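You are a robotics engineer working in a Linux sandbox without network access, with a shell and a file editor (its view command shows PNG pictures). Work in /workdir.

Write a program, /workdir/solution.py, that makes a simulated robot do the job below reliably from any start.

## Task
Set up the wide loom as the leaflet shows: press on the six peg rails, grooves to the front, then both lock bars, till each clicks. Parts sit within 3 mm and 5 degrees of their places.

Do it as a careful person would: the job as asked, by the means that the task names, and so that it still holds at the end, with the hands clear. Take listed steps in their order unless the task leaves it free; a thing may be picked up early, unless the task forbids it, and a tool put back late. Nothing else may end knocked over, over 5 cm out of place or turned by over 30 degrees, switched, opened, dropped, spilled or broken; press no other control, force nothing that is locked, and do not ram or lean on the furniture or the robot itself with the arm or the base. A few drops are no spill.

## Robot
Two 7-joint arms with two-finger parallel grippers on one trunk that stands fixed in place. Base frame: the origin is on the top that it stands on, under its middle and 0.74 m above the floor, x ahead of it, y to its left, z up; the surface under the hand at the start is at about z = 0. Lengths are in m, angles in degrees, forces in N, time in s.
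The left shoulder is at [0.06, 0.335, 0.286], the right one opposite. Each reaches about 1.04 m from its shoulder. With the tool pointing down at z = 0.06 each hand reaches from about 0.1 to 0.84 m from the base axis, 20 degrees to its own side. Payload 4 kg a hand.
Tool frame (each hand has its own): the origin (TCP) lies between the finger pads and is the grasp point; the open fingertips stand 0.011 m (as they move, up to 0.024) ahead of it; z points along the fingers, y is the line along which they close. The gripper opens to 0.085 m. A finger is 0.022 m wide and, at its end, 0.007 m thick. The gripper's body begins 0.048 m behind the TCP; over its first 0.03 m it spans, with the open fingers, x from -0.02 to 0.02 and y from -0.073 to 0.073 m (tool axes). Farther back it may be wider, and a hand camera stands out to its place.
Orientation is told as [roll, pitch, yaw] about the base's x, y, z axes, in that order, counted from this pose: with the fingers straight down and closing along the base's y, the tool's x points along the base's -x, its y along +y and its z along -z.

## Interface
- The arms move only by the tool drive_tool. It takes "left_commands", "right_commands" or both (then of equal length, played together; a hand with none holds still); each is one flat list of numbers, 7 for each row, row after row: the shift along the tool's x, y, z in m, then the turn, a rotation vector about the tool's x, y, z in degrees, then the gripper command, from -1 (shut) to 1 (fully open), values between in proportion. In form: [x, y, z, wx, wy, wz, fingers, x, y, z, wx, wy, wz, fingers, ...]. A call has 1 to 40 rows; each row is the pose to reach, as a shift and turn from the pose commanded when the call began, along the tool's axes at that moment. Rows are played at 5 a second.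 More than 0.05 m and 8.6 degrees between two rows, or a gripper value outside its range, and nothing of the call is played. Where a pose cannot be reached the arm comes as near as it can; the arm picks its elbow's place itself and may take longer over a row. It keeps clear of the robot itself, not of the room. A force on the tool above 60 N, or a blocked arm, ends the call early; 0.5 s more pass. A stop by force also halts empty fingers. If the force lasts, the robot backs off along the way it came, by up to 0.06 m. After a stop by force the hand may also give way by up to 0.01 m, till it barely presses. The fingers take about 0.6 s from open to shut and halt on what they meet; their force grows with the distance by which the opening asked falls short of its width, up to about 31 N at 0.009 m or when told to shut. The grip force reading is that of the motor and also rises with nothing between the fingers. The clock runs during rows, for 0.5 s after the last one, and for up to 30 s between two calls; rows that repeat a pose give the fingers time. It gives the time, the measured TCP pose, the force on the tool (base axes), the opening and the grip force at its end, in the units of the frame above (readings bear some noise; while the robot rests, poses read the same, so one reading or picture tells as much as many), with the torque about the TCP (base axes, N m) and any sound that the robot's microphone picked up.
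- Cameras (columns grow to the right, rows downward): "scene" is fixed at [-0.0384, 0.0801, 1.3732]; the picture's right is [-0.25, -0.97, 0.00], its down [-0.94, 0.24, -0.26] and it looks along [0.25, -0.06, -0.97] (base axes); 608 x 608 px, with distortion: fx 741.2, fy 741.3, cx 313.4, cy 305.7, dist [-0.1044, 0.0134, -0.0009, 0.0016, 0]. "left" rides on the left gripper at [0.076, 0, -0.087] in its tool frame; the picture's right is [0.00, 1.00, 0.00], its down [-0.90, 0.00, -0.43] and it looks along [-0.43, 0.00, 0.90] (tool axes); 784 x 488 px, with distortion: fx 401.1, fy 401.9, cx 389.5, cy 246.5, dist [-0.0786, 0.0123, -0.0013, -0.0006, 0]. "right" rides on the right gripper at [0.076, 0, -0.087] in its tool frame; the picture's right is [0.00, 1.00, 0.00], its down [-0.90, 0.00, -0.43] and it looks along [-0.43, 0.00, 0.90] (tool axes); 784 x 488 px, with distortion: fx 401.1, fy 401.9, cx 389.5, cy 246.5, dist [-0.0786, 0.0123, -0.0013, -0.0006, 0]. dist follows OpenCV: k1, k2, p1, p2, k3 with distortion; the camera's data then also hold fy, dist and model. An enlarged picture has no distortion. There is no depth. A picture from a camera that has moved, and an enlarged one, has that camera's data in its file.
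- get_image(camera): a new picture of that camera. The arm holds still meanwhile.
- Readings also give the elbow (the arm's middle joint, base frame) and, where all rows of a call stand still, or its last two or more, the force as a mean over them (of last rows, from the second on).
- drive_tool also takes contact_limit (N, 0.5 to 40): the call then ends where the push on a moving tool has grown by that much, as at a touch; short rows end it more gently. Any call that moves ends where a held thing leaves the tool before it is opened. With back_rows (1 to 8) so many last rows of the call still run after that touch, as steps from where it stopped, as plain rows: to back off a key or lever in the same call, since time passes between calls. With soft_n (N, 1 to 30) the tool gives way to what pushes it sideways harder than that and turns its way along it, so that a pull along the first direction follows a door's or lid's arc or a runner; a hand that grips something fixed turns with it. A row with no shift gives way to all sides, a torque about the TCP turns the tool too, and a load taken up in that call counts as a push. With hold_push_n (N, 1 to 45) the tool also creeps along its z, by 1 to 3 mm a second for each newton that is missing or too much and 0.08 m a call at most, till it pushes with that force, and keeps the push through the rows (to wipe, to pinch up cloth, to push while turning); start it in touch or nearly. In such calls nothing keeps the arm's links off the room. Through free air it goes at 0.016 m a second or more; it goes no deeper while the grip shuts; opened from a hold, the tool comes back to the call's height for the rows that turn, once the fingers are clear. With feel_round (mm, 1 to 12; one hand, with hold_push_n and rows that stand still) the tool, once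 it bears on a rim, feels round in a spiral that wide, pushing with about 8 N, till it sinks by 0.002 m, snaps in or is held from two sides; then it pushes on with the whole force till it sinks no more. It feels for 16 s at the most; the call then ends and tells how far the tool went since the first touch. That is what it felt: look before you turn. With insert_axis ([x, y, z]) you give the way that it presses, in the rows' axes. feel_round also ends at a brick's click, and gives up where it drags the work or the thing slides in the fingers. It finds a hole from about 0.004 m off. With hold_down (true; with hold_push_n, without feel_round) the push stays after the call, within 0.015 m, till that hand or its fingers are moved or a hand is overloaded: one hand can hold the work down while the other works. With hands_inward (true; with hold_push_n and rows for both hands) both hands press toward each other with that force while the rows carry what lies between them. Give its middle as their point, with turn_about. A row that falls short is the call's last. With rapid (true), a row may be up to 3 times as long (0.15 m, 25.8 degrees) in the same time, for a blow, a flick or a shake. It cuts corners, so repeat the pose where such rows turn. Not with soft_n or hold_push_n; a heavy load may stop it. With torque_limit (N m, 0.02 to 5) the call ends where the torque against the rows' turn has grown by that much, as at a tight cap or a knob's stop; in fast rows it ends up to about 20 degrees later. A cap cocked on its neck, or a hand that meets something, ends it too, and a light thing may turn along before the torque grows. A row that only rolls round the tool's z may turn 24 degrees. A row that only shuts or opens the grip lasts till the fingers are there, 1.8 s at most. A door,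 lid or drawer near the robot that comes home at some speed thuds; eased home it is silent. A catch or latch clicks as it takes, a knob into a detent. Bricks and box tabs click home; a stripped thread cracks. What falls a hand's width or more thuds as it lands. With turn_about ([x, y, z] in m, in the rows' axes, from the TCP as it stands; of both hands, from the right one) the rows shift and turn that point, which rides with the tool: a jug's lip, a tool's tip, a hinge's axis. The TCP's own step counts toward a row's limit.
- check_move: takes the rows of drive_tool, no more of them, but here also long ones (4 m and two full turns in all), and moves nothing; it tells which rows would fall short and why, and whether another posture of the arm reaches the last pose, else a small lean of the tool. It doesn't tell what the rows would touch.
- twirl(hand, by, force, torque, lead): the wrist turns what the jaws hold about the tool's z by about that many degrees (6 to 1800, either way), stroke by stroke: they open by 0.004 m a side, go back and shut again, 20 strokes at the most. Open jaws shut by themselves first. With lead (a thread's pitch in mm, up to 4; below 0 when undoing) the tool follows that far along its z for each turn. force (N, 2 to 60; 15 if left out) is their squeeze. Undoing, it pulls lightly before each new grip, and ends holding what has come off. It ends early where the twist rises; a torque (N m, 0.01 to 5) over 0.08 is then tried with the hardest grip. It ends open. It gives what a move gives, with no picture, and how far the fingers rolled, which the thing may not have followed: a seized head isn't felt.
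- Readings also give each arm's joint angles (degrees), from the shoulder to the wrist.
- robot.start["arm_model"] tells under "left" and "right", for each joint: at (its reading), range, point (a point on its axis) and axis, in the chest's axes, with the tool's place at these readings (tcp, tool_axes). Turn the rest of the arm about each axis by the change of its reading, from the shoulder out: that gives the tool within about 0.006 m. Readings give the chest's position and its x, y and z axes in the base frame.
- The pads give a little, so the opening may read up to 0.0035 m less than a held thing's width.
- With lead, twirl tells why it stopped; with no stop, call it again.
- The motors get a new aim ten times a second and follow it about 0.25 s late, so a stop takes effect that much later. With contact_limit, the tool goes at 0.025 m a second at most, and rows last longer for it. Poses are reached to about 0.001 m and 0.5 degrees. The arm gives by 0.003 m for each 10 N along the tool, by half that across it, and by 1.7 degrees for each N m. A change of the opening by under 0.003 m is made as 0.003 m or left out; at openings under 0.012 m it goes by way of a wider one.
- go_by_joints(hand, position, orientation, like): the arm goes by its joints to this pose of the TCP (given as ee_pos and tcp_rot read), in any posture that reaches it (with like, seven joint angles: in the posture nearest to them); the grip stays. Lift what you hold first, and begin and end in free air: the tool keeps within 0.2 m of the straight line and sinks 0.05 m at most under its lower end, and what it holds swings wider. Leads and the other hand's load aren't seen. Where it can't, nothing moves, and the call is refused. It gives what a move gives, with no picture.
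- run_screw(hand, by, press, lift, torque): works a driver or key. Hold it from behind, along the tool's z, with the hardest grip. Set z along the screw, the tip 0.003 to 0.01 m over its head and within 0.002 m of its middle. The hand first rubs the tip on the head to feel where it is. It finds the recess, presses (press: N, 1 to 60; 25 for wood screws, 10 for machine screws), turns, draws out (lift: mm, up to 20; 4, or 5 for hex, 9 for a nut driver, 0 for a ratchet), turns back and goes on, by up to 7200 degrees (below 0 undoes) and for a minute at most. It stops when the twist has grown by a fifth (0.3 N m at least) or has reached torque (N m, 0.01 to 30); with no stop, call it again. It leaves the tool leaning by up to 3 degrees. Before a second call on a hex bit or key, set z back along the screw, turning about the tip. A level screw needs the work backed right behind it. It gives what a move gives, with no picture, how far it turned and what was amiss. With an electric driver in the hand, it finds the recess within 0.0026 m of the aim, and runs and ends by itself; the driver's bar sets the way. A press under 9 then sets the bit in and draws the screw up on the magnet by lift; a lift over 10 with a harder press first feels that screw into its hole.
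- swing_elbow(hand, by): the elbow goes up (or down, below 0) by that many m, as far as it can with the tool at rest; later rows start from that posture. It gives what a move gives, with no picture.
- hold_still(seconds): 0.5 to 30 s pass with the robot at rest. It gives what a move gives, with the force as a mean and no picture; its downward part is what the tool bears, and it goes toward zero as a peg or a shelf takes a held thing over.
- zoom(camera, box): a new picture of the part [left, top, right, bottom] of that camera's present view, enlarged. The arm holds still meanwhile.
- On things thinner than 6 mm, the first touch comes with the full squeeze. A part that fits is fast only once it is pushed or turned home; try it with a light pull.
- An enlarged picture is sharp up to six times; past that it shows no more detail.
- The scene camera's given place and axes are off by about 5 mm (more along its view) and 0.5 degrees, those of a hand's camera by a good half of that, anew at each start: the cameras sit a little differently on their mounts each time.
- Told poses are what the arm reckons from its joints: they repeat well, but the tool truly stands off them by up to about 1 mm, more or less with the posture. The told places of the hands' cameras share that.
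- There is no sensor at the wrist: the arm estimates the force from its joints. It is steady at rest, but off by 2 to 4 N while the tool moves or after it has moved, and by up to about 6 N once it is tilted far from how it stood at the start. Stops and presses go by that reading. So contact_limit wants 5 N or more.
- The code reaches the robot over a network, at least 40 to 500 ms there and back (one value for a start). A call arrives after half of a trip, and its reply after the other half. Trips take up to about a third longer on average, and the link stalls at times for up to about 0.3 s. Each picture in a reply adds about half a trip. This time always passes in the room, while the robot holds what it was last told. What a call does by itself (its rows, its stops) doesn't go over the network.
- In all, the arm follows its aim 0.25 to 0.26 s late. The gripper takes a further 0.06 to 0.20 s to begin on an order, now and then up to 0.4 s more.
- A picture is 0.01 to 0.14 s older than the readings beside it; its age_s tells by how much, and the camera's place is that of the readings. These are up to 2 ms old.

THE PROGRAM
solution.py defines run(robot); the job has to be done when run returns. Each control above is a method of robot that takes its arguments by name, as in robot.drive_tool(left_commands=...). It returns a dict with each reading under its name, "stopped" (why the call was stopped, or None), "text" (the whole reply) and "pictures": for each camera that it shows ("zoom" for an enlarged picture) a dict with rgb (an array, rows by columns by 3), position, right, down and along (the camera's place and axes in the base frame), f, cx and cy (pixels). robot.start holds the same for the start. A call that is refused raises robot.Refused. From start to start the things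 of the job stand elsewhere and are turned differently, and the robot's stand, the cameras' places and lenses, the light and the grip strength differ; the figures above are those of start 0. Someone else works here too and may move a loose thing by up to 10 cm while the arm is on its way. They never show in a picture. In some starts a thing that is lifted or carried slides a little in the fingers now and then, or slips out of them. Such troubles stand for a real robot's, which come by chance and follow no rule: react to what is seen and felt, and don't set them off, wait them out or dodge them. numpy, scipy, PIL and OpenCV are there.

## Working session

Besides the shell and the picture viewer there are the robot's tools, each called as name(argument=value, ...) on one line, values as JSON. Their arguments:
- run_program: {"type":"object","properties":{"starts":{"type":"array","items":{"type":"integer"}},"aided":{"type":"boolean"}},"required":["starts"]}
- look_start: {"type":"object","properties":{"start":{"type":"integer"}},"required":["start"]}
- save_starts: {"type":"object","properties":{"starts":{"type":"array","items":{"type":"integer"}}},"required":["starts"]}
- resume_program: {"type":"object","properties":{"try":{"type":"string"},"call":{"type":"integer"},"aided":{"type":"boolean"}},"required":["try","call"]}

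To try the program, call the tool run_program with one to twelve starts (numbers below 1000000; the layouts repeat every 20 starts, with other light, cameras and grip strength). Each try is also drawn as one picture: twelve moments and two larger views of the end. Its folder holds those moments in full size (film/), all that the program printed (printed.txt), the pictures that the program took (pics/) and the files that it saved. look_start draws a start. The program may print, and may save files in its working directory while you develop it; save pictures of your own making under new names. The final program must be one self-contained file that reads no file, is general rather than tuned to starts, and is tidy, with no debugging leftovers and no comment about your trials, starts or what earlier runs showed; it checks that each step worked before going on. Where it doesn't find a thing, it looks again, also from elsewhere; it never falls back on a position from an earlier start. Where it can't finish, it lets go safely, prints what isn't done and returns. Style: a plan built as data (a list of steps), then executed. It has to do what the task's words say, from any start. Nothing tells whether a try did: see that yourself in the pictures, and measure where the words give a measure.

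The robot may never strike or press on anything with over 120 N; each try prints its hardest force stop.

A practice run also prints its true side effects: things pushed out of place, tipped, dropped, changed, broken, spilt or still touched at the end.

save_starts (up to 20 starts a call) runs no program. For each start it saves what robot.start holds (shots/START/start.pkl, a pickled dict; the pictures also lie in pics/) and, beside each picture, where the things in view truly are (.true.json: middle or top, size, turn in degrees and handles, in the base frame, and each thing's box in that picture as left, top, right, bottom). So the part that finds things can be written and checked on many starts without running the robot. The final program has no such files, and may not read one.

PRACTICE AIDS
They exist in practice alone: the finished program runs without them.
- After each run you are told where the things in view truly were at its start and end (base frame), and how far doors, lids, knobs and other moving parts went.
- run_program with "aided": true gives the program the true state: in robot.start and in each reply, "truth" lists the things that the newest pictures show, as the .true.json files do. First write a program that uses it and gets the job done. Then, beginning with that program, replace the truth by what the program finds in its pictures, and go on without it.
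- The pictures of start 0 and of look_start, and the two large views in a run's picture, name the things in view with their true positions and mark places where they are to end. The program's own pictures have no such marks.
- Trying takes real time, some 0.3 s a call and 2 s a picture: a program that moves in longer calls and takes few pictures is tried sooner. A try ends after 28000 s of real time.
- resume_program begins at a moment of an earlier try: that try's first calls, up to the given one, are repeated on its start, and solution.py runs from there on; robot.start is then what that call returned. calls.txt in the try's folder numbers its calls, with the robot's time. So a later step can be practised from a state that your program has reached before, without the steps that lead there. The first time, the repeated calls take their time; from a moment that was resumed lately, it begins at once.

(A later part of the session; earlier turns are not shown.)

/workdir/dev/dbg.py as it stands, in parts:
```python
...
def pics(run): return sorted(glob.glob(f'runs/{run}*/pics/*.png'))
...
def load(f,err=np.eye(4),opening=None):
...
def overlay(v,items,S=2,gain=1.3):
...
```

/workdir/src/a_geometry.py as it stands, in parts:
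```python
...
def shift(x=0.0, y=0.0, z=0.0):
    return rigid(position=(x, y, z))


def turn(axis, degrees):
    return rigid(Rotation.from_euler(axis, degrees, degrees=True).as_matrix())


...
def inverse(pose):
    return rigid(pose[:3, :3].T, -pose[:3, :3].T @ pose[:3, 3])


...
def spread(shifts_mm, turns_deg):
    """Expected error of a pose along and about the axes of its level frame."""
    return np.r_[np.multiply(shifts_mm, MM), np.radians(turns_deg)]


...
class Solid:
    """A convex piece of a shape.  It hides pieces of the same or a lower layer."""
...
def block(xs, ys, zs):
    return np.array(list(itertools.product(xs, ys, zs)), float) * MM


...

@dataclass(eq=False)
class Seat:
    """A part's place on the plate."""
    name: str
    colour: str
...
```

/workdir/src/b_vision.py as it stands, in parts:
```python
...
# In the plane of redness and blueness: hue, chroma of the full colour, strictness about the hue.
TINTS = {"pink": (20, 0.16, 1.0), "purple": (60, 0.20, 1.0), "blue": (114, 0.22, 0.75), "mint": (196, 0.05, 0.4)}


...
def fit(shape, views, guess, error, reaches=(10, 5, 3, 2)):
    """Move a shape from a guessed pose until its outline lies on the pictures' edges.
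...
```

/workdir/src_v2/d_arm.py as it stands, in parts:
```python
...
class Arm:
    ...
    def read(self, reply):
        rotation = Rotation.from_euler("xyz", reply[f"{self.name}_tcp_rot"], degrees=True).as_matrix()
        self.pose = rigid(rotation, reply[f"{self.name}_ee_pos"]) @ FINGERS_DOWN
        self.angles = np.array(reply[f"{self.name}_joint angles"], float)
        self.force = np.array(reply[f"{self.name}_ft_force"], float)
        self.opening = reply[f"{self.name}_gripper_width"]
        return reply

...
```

View /workdir/v/a.png

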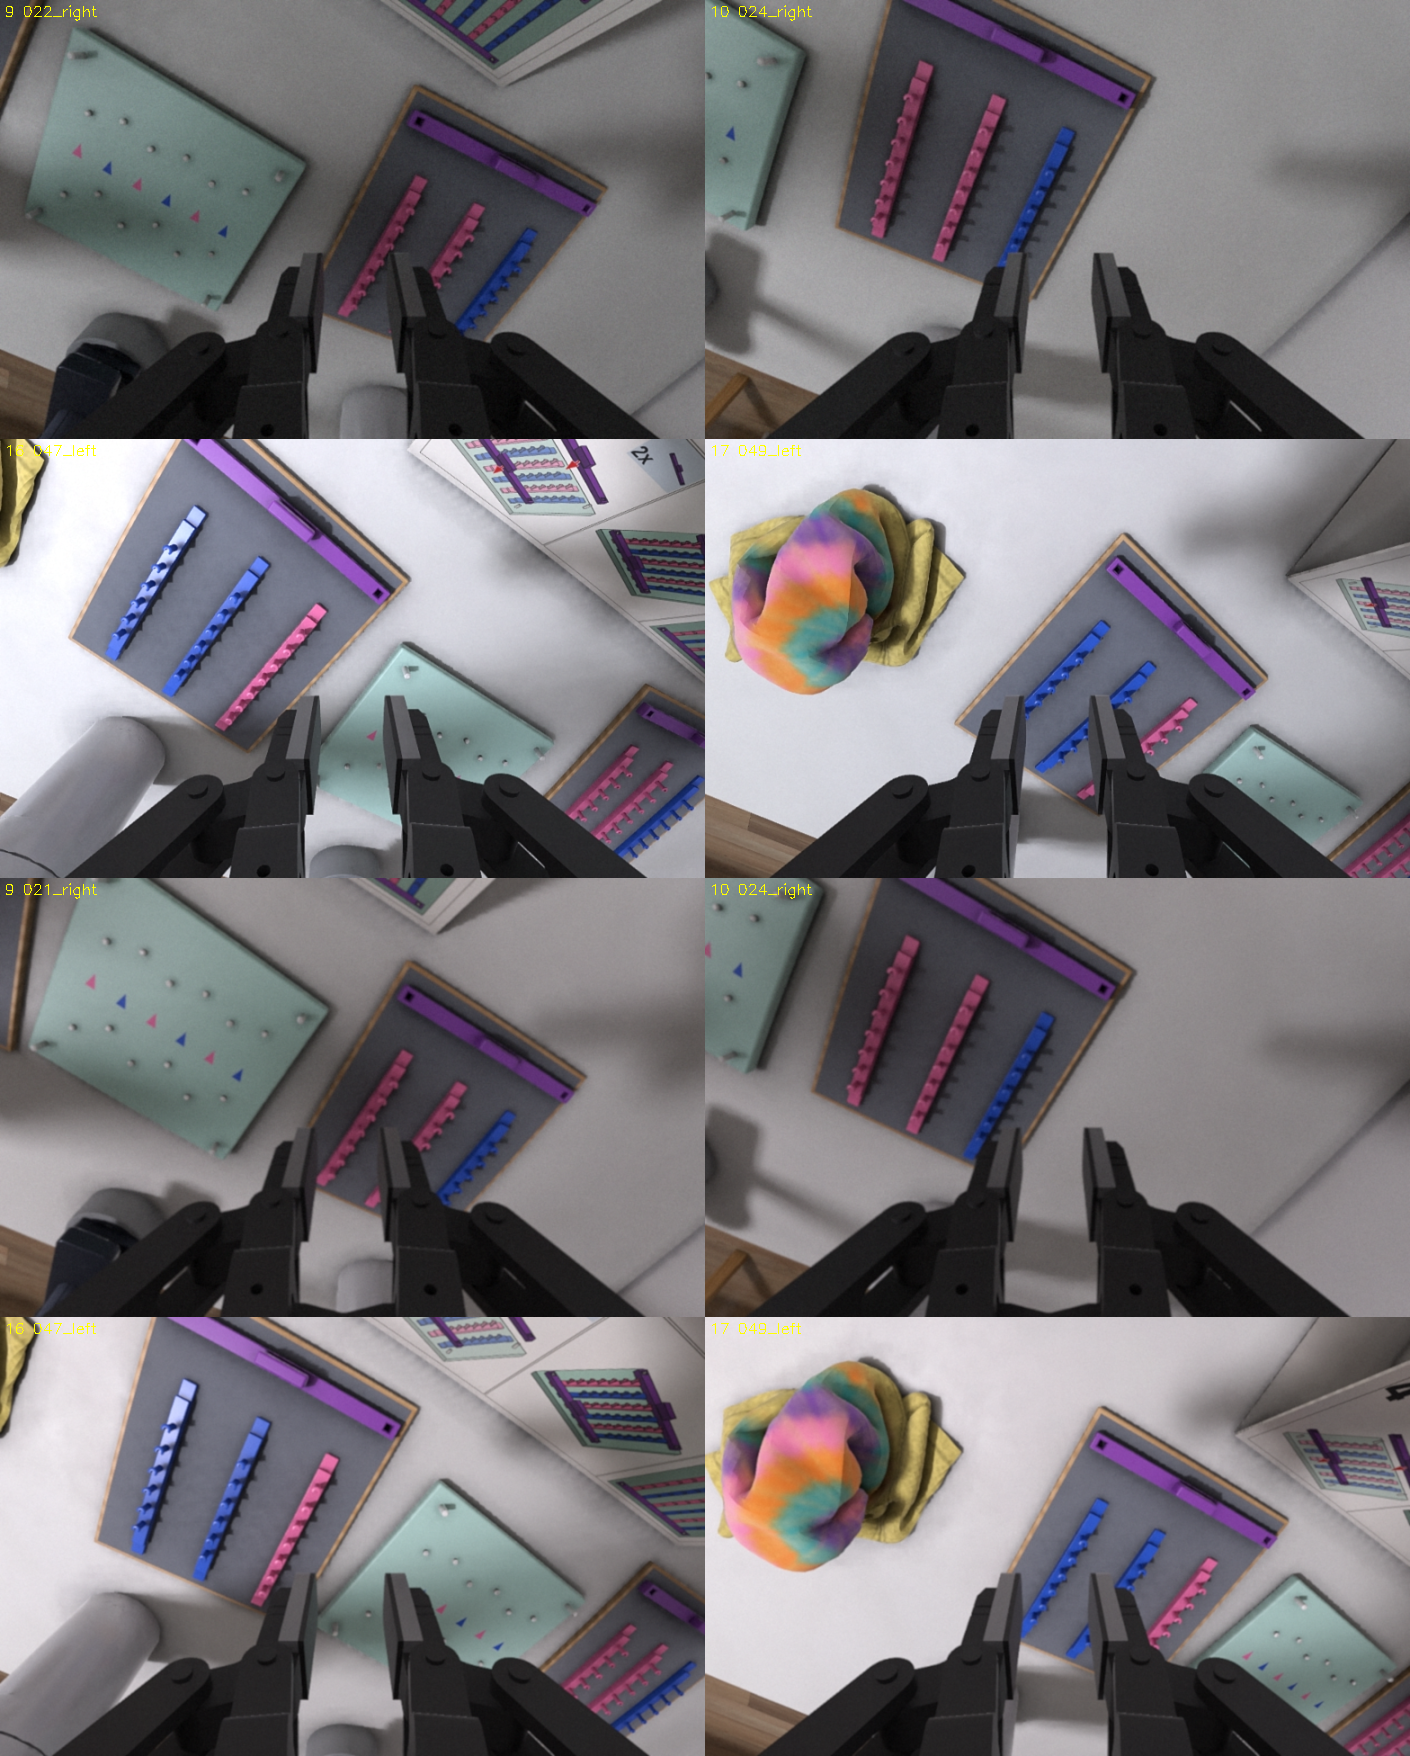

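```bash
cd /workdir && python3 - <<'EOF'
import json,glob
seen={}
for st in range(20):
    names={}
    for f in glob.glob(f'shots/{st}/pics/*.true.json'):
        for t in json.load(open(f))['things']:
            if not any(k in t['name'] for k in ('peg rail','lock bar')): names[t['name']]=t
    print(st,' | '.join('%s %s z%.2f'%(n.replace('wide loom ','').replace(' rail board',''),t['centre'][:2],t['foot_top_z'][1]) if 'board' not in n and 'plate' not in n else '%s %s y%d'%(n.replace('wide loom ','').replace(' rail board',''),t['centre'][:2],t['yaw']) for n,t in names.items()))
EOF
python3 - <<'EOF'
p='/workdir/src/b_vision.py'; s=open(p).read()
s=s.replace('''TINTS = {"pink": (20, 0.16, 1.0), "purple": (60, 0.20, 1.0), "blue": (114, 0.22, 0.75), "mint": (196, 0.05, 0.4)}''',
'''TINTS = {"pink": (20, 0.16, 1.0), "purple": (60, 0.20, 1.0), "blue": (114, 0.22, 0.75),
         "mint": (196, 0.05, 0.4), "wood": (315, 0.08, 0.6)}''')
open(p,'w').write(s)
p='/workdir/src/a_geometry.py'; s=open(p).read()
s=s.replace('''

@dataclass(eq=False)
class Seat:''','''BOARD_HULL = block((-110, 110), (-130, 130), (-8, 0))
BOARD = [Solid("wood", BOARD_HULL, 0)]


@dataclass(eq=False)
class Seat:''')
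open(p,'w').write(s)
EOF
./build.sh; cat > dev/t5.py <<'EOF'
from dbg import *
ims=[]
for st in (0,1,3):
    fs=pics(f'007_start{st}'); T=json.load(open(f'shots/{st}/pics/000_scene.true.json'))['things']
    for name,idx in (('right',(9,10)),('left',(16,17))):
        b=[t for t in T if t['name']==name+' rail board'][0]
        true=shift(*b['centre'][:2],.008)@turn('z',b['yaw'])
        vs=[load(fs[i],opening=0.024) for i in idx]
        for dx,dy,da in ((0,0,0),(.02,0,0),(0,-.03,0),(.02,.02,5),(-.03,.03,-8),(.04,0,0)):
            r=fit(BOARD,vs,true@shift(dx,dy)@turn('z',da),spread([30,30,.5],[.2,.2,6]),(40,40,20,10,5,3))
            print(st,name,fs[idx[0]][-13:],F(r),F(inverse(true)@r.pose))
        ims.append(overlay(vs[0],[(BOARD,r.pose)],S=1))
cv2.imwrite('v/a.png',np.vstack([np.hstack(ims[k:k+2]) for k in range(0,6,2)]))
EOF
python3 dev/t5.py
```

```text
0 plate [0.286, -0.018] y-95 | leaflet [0.606, -0.05] z0.27 | right [0.357, -0.281] y-91 | left [0.34, 0.24] y-93
0 right 022_right.png [m0.83 q0.87 n346] <-0.2 7.7 2.2|y0.2 p-0.1 r0.1>
0 right 022_right.png [m0.84 q0.87 n346] <-0.2 7.6 2.2|y0.2 p-0.1 r0.1>
0 right 022_right.png [m0.85 q0.87 n346] <-0.2 7.6 2.2|y0.2 p-0.1 r0.1>
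0 right 022_right.png [m0.87 q0.86 n346] <-0.2 7.8 2.2|y0.2 p-0.2 r0.1>
0 right 022_right.png [m0.81 q0.88 n346] <-0.2 7.6 2.2|y0.2 p-0.1 r0.1>
0 right 022_right.png [m0.79 q0.85 n345] <-0.2 7.6 2.2|y0.2 p-0.1 r0.1>
0 left /048_left.png [m0.67 q1.06 n339] <-1.7 3.3 3.0|y-0.4 p-0.4 r0.3>
0 left /048_left.png [m0.73 q0.99 n338] <-1.8 3.2 3.0|y-0.4 p-0.4 r0.3>
0 left /048_left.png [m0.74 q0.99 n338] <-1.8 3.2 3.1|y-0.4 p-0.4 r0.3>
0 left /048_left.png [m0.72 q1.00 n338] <-1.8 3.3 3.1|y-0.4 p-0.4 r0.3>
0 left /048_left.png [m0.73 q1.02 n338] <-1.7 3.3 3.0|y-0.4 p-0.4 r0.3>
0 left /048_left.png [m0.74 q1.00 n338] <-1.8 3.3 3.0|y-0.4 p-0.4 r0.3>
1 right 022_right.png [m0.63 q1.13 n337] <0.6 4.2 -2.4|y-0.1 p-0.2 r-0.0>
1 right 022_right.png [m0.64 q1.11 n337] <0.6 4.1 -2.4|y-0.1 p-0.2 r-0.0>
1 right 022_right.png [m0.58 q1.15 n337] <0.5 4.1 -2.4|y-0.1 p-0.2 r-0.0>
1 right 022_right.png [m0.59 q1.14 n337] <0.5 4.0 -2.4|y-0.1 p-0.2 r-0.0>
1 right 022_right.png [m0.64 q1.12 n337] <0.6 4.3 -2.4|y-0.1 p-0.2 r-0.0>
1 right 022_right.png [m0.63 q1.10 n337] <0.5 4.0 -2.4|y-0.1 p-0.2 r-0.0>
1 left /047_left.png [m0.71 q0.78 n335] <1.3 0.4 -3.0|y0.3 p0.1 r-0.3>
1 left /047_left.png [m0.71 q0.79 n335] <1.3 0.4 -3.1|y0.3 p0.1 r-0.3>
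1 left /047_left.png [m0.72 q0.79 n335] <1.3 0.4 -3.0|y0.3 p0.1 r-0.3>
1 left /047_left.png [m0.72 q0.78 n335] <1.3 0.4 -3.0|y0.3 p0.1 r-0.3>
1 left /047_left.png [m0.65 q0.83 n336] <1.3 0.4 -3.1|y0.2 p0.1 r-0.3>
1 left /047_left.png [m0.71 q0.79 n335] <1.3 0.4 -3.0|y0.3 p0.1 r-0.3>
3 right 021_right.png [m0.37 q1.70 n325] <-1.8 2.1 -3.8|y0.3 p0.2 r-0.4>
3 right 021_right.png [m0.37 q1.72 n325] <-1.9 2.1 -3.8|y0.3 p0.2 r-0.4>
3 right 021_right.png [m0.39 q1.71 n326] <-1.9 2.1 -3.8|y0.3 p0.2 r-0.4>
3 right 021_right.png [m0.39 q1.71 n326] <-1.9 2.1 -3.7|y0.3 p0.3 r-0.4>
3 right 021_right.png [m0.37 q1.70 n325] <-1.8 2.1 -3.8|y0.3 p0.2 r-0.4>
3 right 021_right.png [m0.39 q1.71 n326] <-1.9 2.1 -3.7|y0.3 p0.2 r-0.4>
3 left /047_left.png [m0.67 q1.03 n323] <-1.1 4.3 2.0|y-0.3 p-0.3 r0.3>
3 left /047_left.png [m0.69 q1.00 n323] <-1.1 4.4 2.0|y-0.3 p-0.4 r0.3>
3 left /047_left.png [m0.73 q1.08 n323] <-1.1 4.2 1.9|y-0.3 p-0.3 r0.3>
3 left /047_left.png [m0.69 q1.02 n323] <-1.1 4.3 2.0|y-0.3 p-0.4 r0.3>
3 left /047_left.png [m0.70 q1.02 n323] <-1.1 4.3 2.0|y-0.3 p-0.3 r0.4>
3 left /047_left.png [m0.69 q1.00 n323] <-1.1 4.4 2.0|y-0.3 p-0.4 r0.3>Traceback (most recent call last):
  File "<stdin>", line 8, in <module>
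  File "<stdin>", line 8, in <genexpr>
KeyError: 'foot_top_z'
```

```bash
cd /workdir && python3 - <<'EOF'
import json,glob
for st in range(20):
    names={}
    for f in glob.glob(f'shots/{st}/pics/*.true.json'):
        for t in json.load(open(f))['things']:
            if not any(k in t['name'] for k in ('peg rail','lock bar')): names[t['name']]=t
    print(st,' | '.join('%s %s %s'%(n.replace('wide loom ','').replace(' rail board',''),t.get('centre',t.get('top')),t.get('yaw') if 'size' not in t or 'board' in n or 'loom' in n else t) for n,t in sorted(names.items())))
EOF
```

```text
0 left [0.34, 0.24, 0.004] -93.0 | right [0.357, -0.281, 0.004] -91.0 | leaflet [0.606, -0.05, 0.133] -91.0 | plate [0.286, -0.018, 0.017] -95.0
1 left [0.282, 0.286, 0.004] -101.0 | right [0.31, -0.262, 0.004] -85.0 | leaflet [0.567, 0.0, 0.133] -91.0 | plate [0.228, 0.022, 0.017] -93.0 | yellow tie-dyed t-shirt [0.256, 0.571, 0.034] None
2 left [0.343, 0.242, 0.004] -87.0 | right [0.347, -0.283, 0.004] -89.0 | leaflet [0.61, 0.009, 0.133] -93.0 | plate [0.292, -0.021, 0.017] -82.0
3 left [0.293, 0.274, 0.004] -88.0 | right [0.302, -0.25, 0.004] -90.0 | leaflet [0.557, 0.062, 0.133] -90.0 | plate [0.274, 0.019, 0.017] -96.0
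4 left [0.283, 0.341, 0.004] -89.0 | right [0.303, -0.226, 0.004] -93.0 | leaflet [0.565, 0.064, 0.133] -89.0 | plate [0.24, 0.076, 0.017] -101.0
5 left [0.283, 0.445, 0.004] -83.0 | right [0.307, -0.074, 0.004] -90.0 | leaflet [0.558, 0.253, 0.133] -88.0 | plate [0.268, 0.176, 0.017] -93.0 | yellow tie-dyed t-shirt [0.256, 0.721, 0.034] None
6 left [0.324, 0.468, 0.004] -83.0 | right [0.355, -0.021, 0.004] -85.0 | leaflet [0.62, 0.225, 0.133] -90.0 | plate [0.297, 0.219, 0.017] -2.0 | yellow tie-dyed t-shirt [0.306, 0.771, 0.034] None
7 left [0.325, 0.335, 0.004] -95.0 | right [0.345, -0.18, 0.004] -90.0 | leaflet [0.605, 0.143, 0.133] -91.0 | plate [0.296, 0.082, 0.017] -94.0
8 left [0.28, 0.422, 0.004] -92.0 | right [0.306, -0.12, 0.004] -84.0 | leaflet [0.57, 0.175, 0.133] -90.0 | plate [0.312, 0.176, 0.017] -92.0 | yellow tie-dyed t-shirt [0.256, 0.721, 0.034] None
9 left [0.291, 0.283, 0.004] -85.0 | right [0.305, -0.262, 0.004] -88.0 | leaflet [0.572, 0.024, 0.133] -90.0 | plate [0.287, 0.024, 0.017] -94.0
10 left [0.29, 0.338, 0.004] -83.0 | right [0.297, -0.221, 0.004] -91.0 | leaflet [0.55, 0.01, 0.133] -91.0 | plate [0.213, 0.077, 0.017] -84.0
11 left [0.29, 0.396, 0.004] -88.0 | right [0.303, -0.128, 0.004] -83.0 | leaflet [0.568, 0.054, 0.133] -91.0 | plate [0.241, 0.13, 0.017] -93.0 | yellow tie-dyed t-shirt [0.256, 0.671, 0.034] None
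12 left [0.335, 0.346, 0.004] -84.0 | right [0.367, -0.219, 0.004] -87.0 | leaflet [0.62, 0.075, 0.133] -90.0 | plate [0.305, 0.073, 0.017] -84.0 | yellow tie-dyed t-shirt [0.306, 0.621, 0.034] None
13 left [0.302, 0.267, 0.004] -89.0 | right [0.31, -0.239, 0.004] -82.0 | leaflet [0.57, 0.025, 0.133] -90.0 | plate [0.311, 0.023, 0.017] 2.0
14 left [0.268, 0.28, 0.004] -90.0 | right [0.3, -0.249, 0.004] -88.0 | leaflet [0.556, 0.043, 0.133] -92.0 | plate [0.246, 0.019, 0.017] -82.0
15 left [0.354, 0.43, 0.004] -87.0 | right [0.345, -0.08, 0.004] -90.0 | leaflet [0.616, 0.176, 0.133] -89.0 | plate [0.371, 0.174, 0.017] 97.0 | yellow tie-dyed t-shirt [0.306, 0.721, 0.034] None
16 left [0.323, 0.433, 0.004] -93.0 | right [0.359, -0.124, 0.004] -81.0 | leaflet [0.596, 0.237, 0.133] -93.0 | plate [0.326, 0.162, 0.017] -179.0 | yellow tie-dyed t-shirt [0.306, 0.721, 0.034] None
17 left [0.34, 0.24, 0.004] -89.0 | right [0.355, -0.286, 0.004] -92.0 | leaflet [0.605, -0.01, 0.133] -89.0 | plate [0.26, -0.024, 0.017] 167.0
18 left [0.328, 0.37, 0.004] -93.0 | right [0.375, -0.161, 0.004] -92.0 | leaflet [0.62, 0.125, 0.133] -90.0 | plate [0.31, 0.116, 0.017] -95.0 | yellow tie-dyed t-shirt [0.306, 0.671, 0.034] None
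19 left [0.342, 0.326, 0.004] -92.0 | right [0.358, -0.166, 0.004] -85.0 | leaflet [0.617, 0.078, 0.133] -91.0 | plate [0.313, 0.085, 0.017] -90.0 | yellow tie-dyed t-shirt [0.306, 0.621, 0.034] None
```

```bash
cd /workdir && cat > solution.py <<'EOF'
import numpy as np
def run(robot):
    def show(tag,r):
        print(tag, r['right_ee_pos'], r['right_joint angles'], {k:v for k,v in r.items() if v and not k.startswith(('left_','right_','chest','text','pictures','clock'))})
    show('start',robot.hold_still(seconds=0.5))
    # toward the shoulder, in free air, until the arm is folded up
    rows=[v for s in np.linspace(0,1,15)[1:] for v in (0.40*s,-0.09*s,0.13*s,0,0,0,1)]
    show('in',robot.drive_tool(right_commands=rows+rows[-7:]))
    show('still',robot.drive_tool(right_commands=[0,0,0,0,0,0,1]*3))
    show('out 3 cm',robot.drive_tool(right_commands=[-0.03,0,0,0,0,0,1]*3))
    show('out 3 cm',robot.drive_tool(right_commands=[-0.03,0,0,0,0,0,1]*3))
    show('out 3 cm',robot.drive_tool(right_commands=[-0.03,0,0,0,0,0,1]*3))
    try: show('joints',robot.go_by_joints(hand='right',position=[0.4,-0.45,0.22],orientation=[0,0,160]))
    except robot.Refused as e: print(e)
EOF
```

```text
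(no output)
```

run_program(starts=[0])

```text
start 0: the program ran to its end; ended at 20 s after 7 calls; force stops 0; side effects: none; picture: runs/011_start0/film.png
truly, at the start (base frame, m): wide loom plate middle [0.286, -0.018, 0.017], turned -95.0 degrees; pink peg rail middle [0.308, 0.177, 0.019], turned -93.0 degrees; blue peg rail middle [0.316, 0.307, 0.019], turned -93.0 degrees; pink peg rail middle [0.33, -0.293, 0.014], turned -100.0 degrees; blue peg rail middle [0.312, 0.242, 0.019], turned -93.0 degrees; pink peg rail middle [0.33, -0.215, 0.019], turned -91.0 degrees; blue peg rail middle [0.327, -0.345, 0.019], turned -91.0 degrees; purple lock bar middle [0.445, 0.234, 0.021], turned -93.0 degrees; purple lock bar middle [0.462, -0.283, 0.021], turned -91.0 degrees; wide loom leaflet middle [0.606, -0.05, 0.133], turned -91.0 degrees; right rail board middle [0.357, -0.281, 0.004], turned -91.0 degrees; left rail board middle [0.34, 0.24, 0.004], turned -93.0 degrees
truly, at the end (base frame, m): wide loom plate middle [0.286, -0.018, 0.017], turned -95.0 degrees; pink peg rail middle [0.308, 0.177, 0.019], turned -93.0 degrees; blue peg rail middle [0.316, 0.307, 0.019], turned -93.0 degrees; pink peg rail middle [0.33, -0.293, 0.014], turned -100.0 degrees; blue peg rail middle [0.312, 0.242, 0.019], turned -93.0 degrees; pink peg rail middle [0.33, -0.215, 0.019], turned -91.0 degrees; blue peg rail middle [0.327, -0.345, 0.019], turned -91.0 degrees; purple lock bar middle [0.445, 0.234, 0.021], turned -93.0 degrees; purple lock bar middle [0.462, -0.283, 0.021], turned -91.0 degrees; wide loom leaflet middle [0.606, -0.05, 0.133], turned -91.0 degrees; right rail board middle [0.357, -0.281, 0.004], turned -91.0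 degrees; left rail board middle [0.34, 0.24, 0.004], turned -93.0 degrees
start [0.4864, -0.2421, 0.271] [-25.7, 30.1, -58.8, 88.6, 26.3, 76.1, 143.9] {}
in [0.2116, -0.3038, 0.1806] [-4.0, -11.4, -10.7, 142.6, -2.8, 48.4, 175.4] {'right hand out of reach, approached as far as the arm can': "row 10 (row 10: the arm would meet the robot's body; short by 0.012 m and 0.0 degrees)", "right joints allow a turn about the tool's z of": [320.0, 0.0]}
still [0.2118, -0.3037, 0.1807] [-4.1, -11.2, -10.9, 142.4, -2.8, 48.5, 175.3] {"right joints allow a turn about the tool's z of": [320.0, 0.0]}
out 3 cm [0.2418, -0.3036, 0.1807] [-4.1, -6.3, -10.7, 139.0, -1.6, 47.1, 174.6] {"right joints allow a turn about the tool's z of": [360.0, 0.0]}
out 3 cm [0.2724, -0.304, 0.181] [-4.1, -1.8, -10.4, 135.1, -0.4, 46.5, 174.0] {"right joints allow a turn about the tool's z of": [350.0, 0.0]}
out 3 cm [0.3015, -0.3041, 0.181] [-4.0, 2.2, -10.1, 131.2, 0.6, 46.5, 173.5] {"right joints allow a turn about the tool's z of": [350.0, 0.0]}
joints [0.3996, -0.4498, 0.2203] [11.1, 14.0, 37.8, 110.3, -10.1, 58.7, 11.2] {}
```

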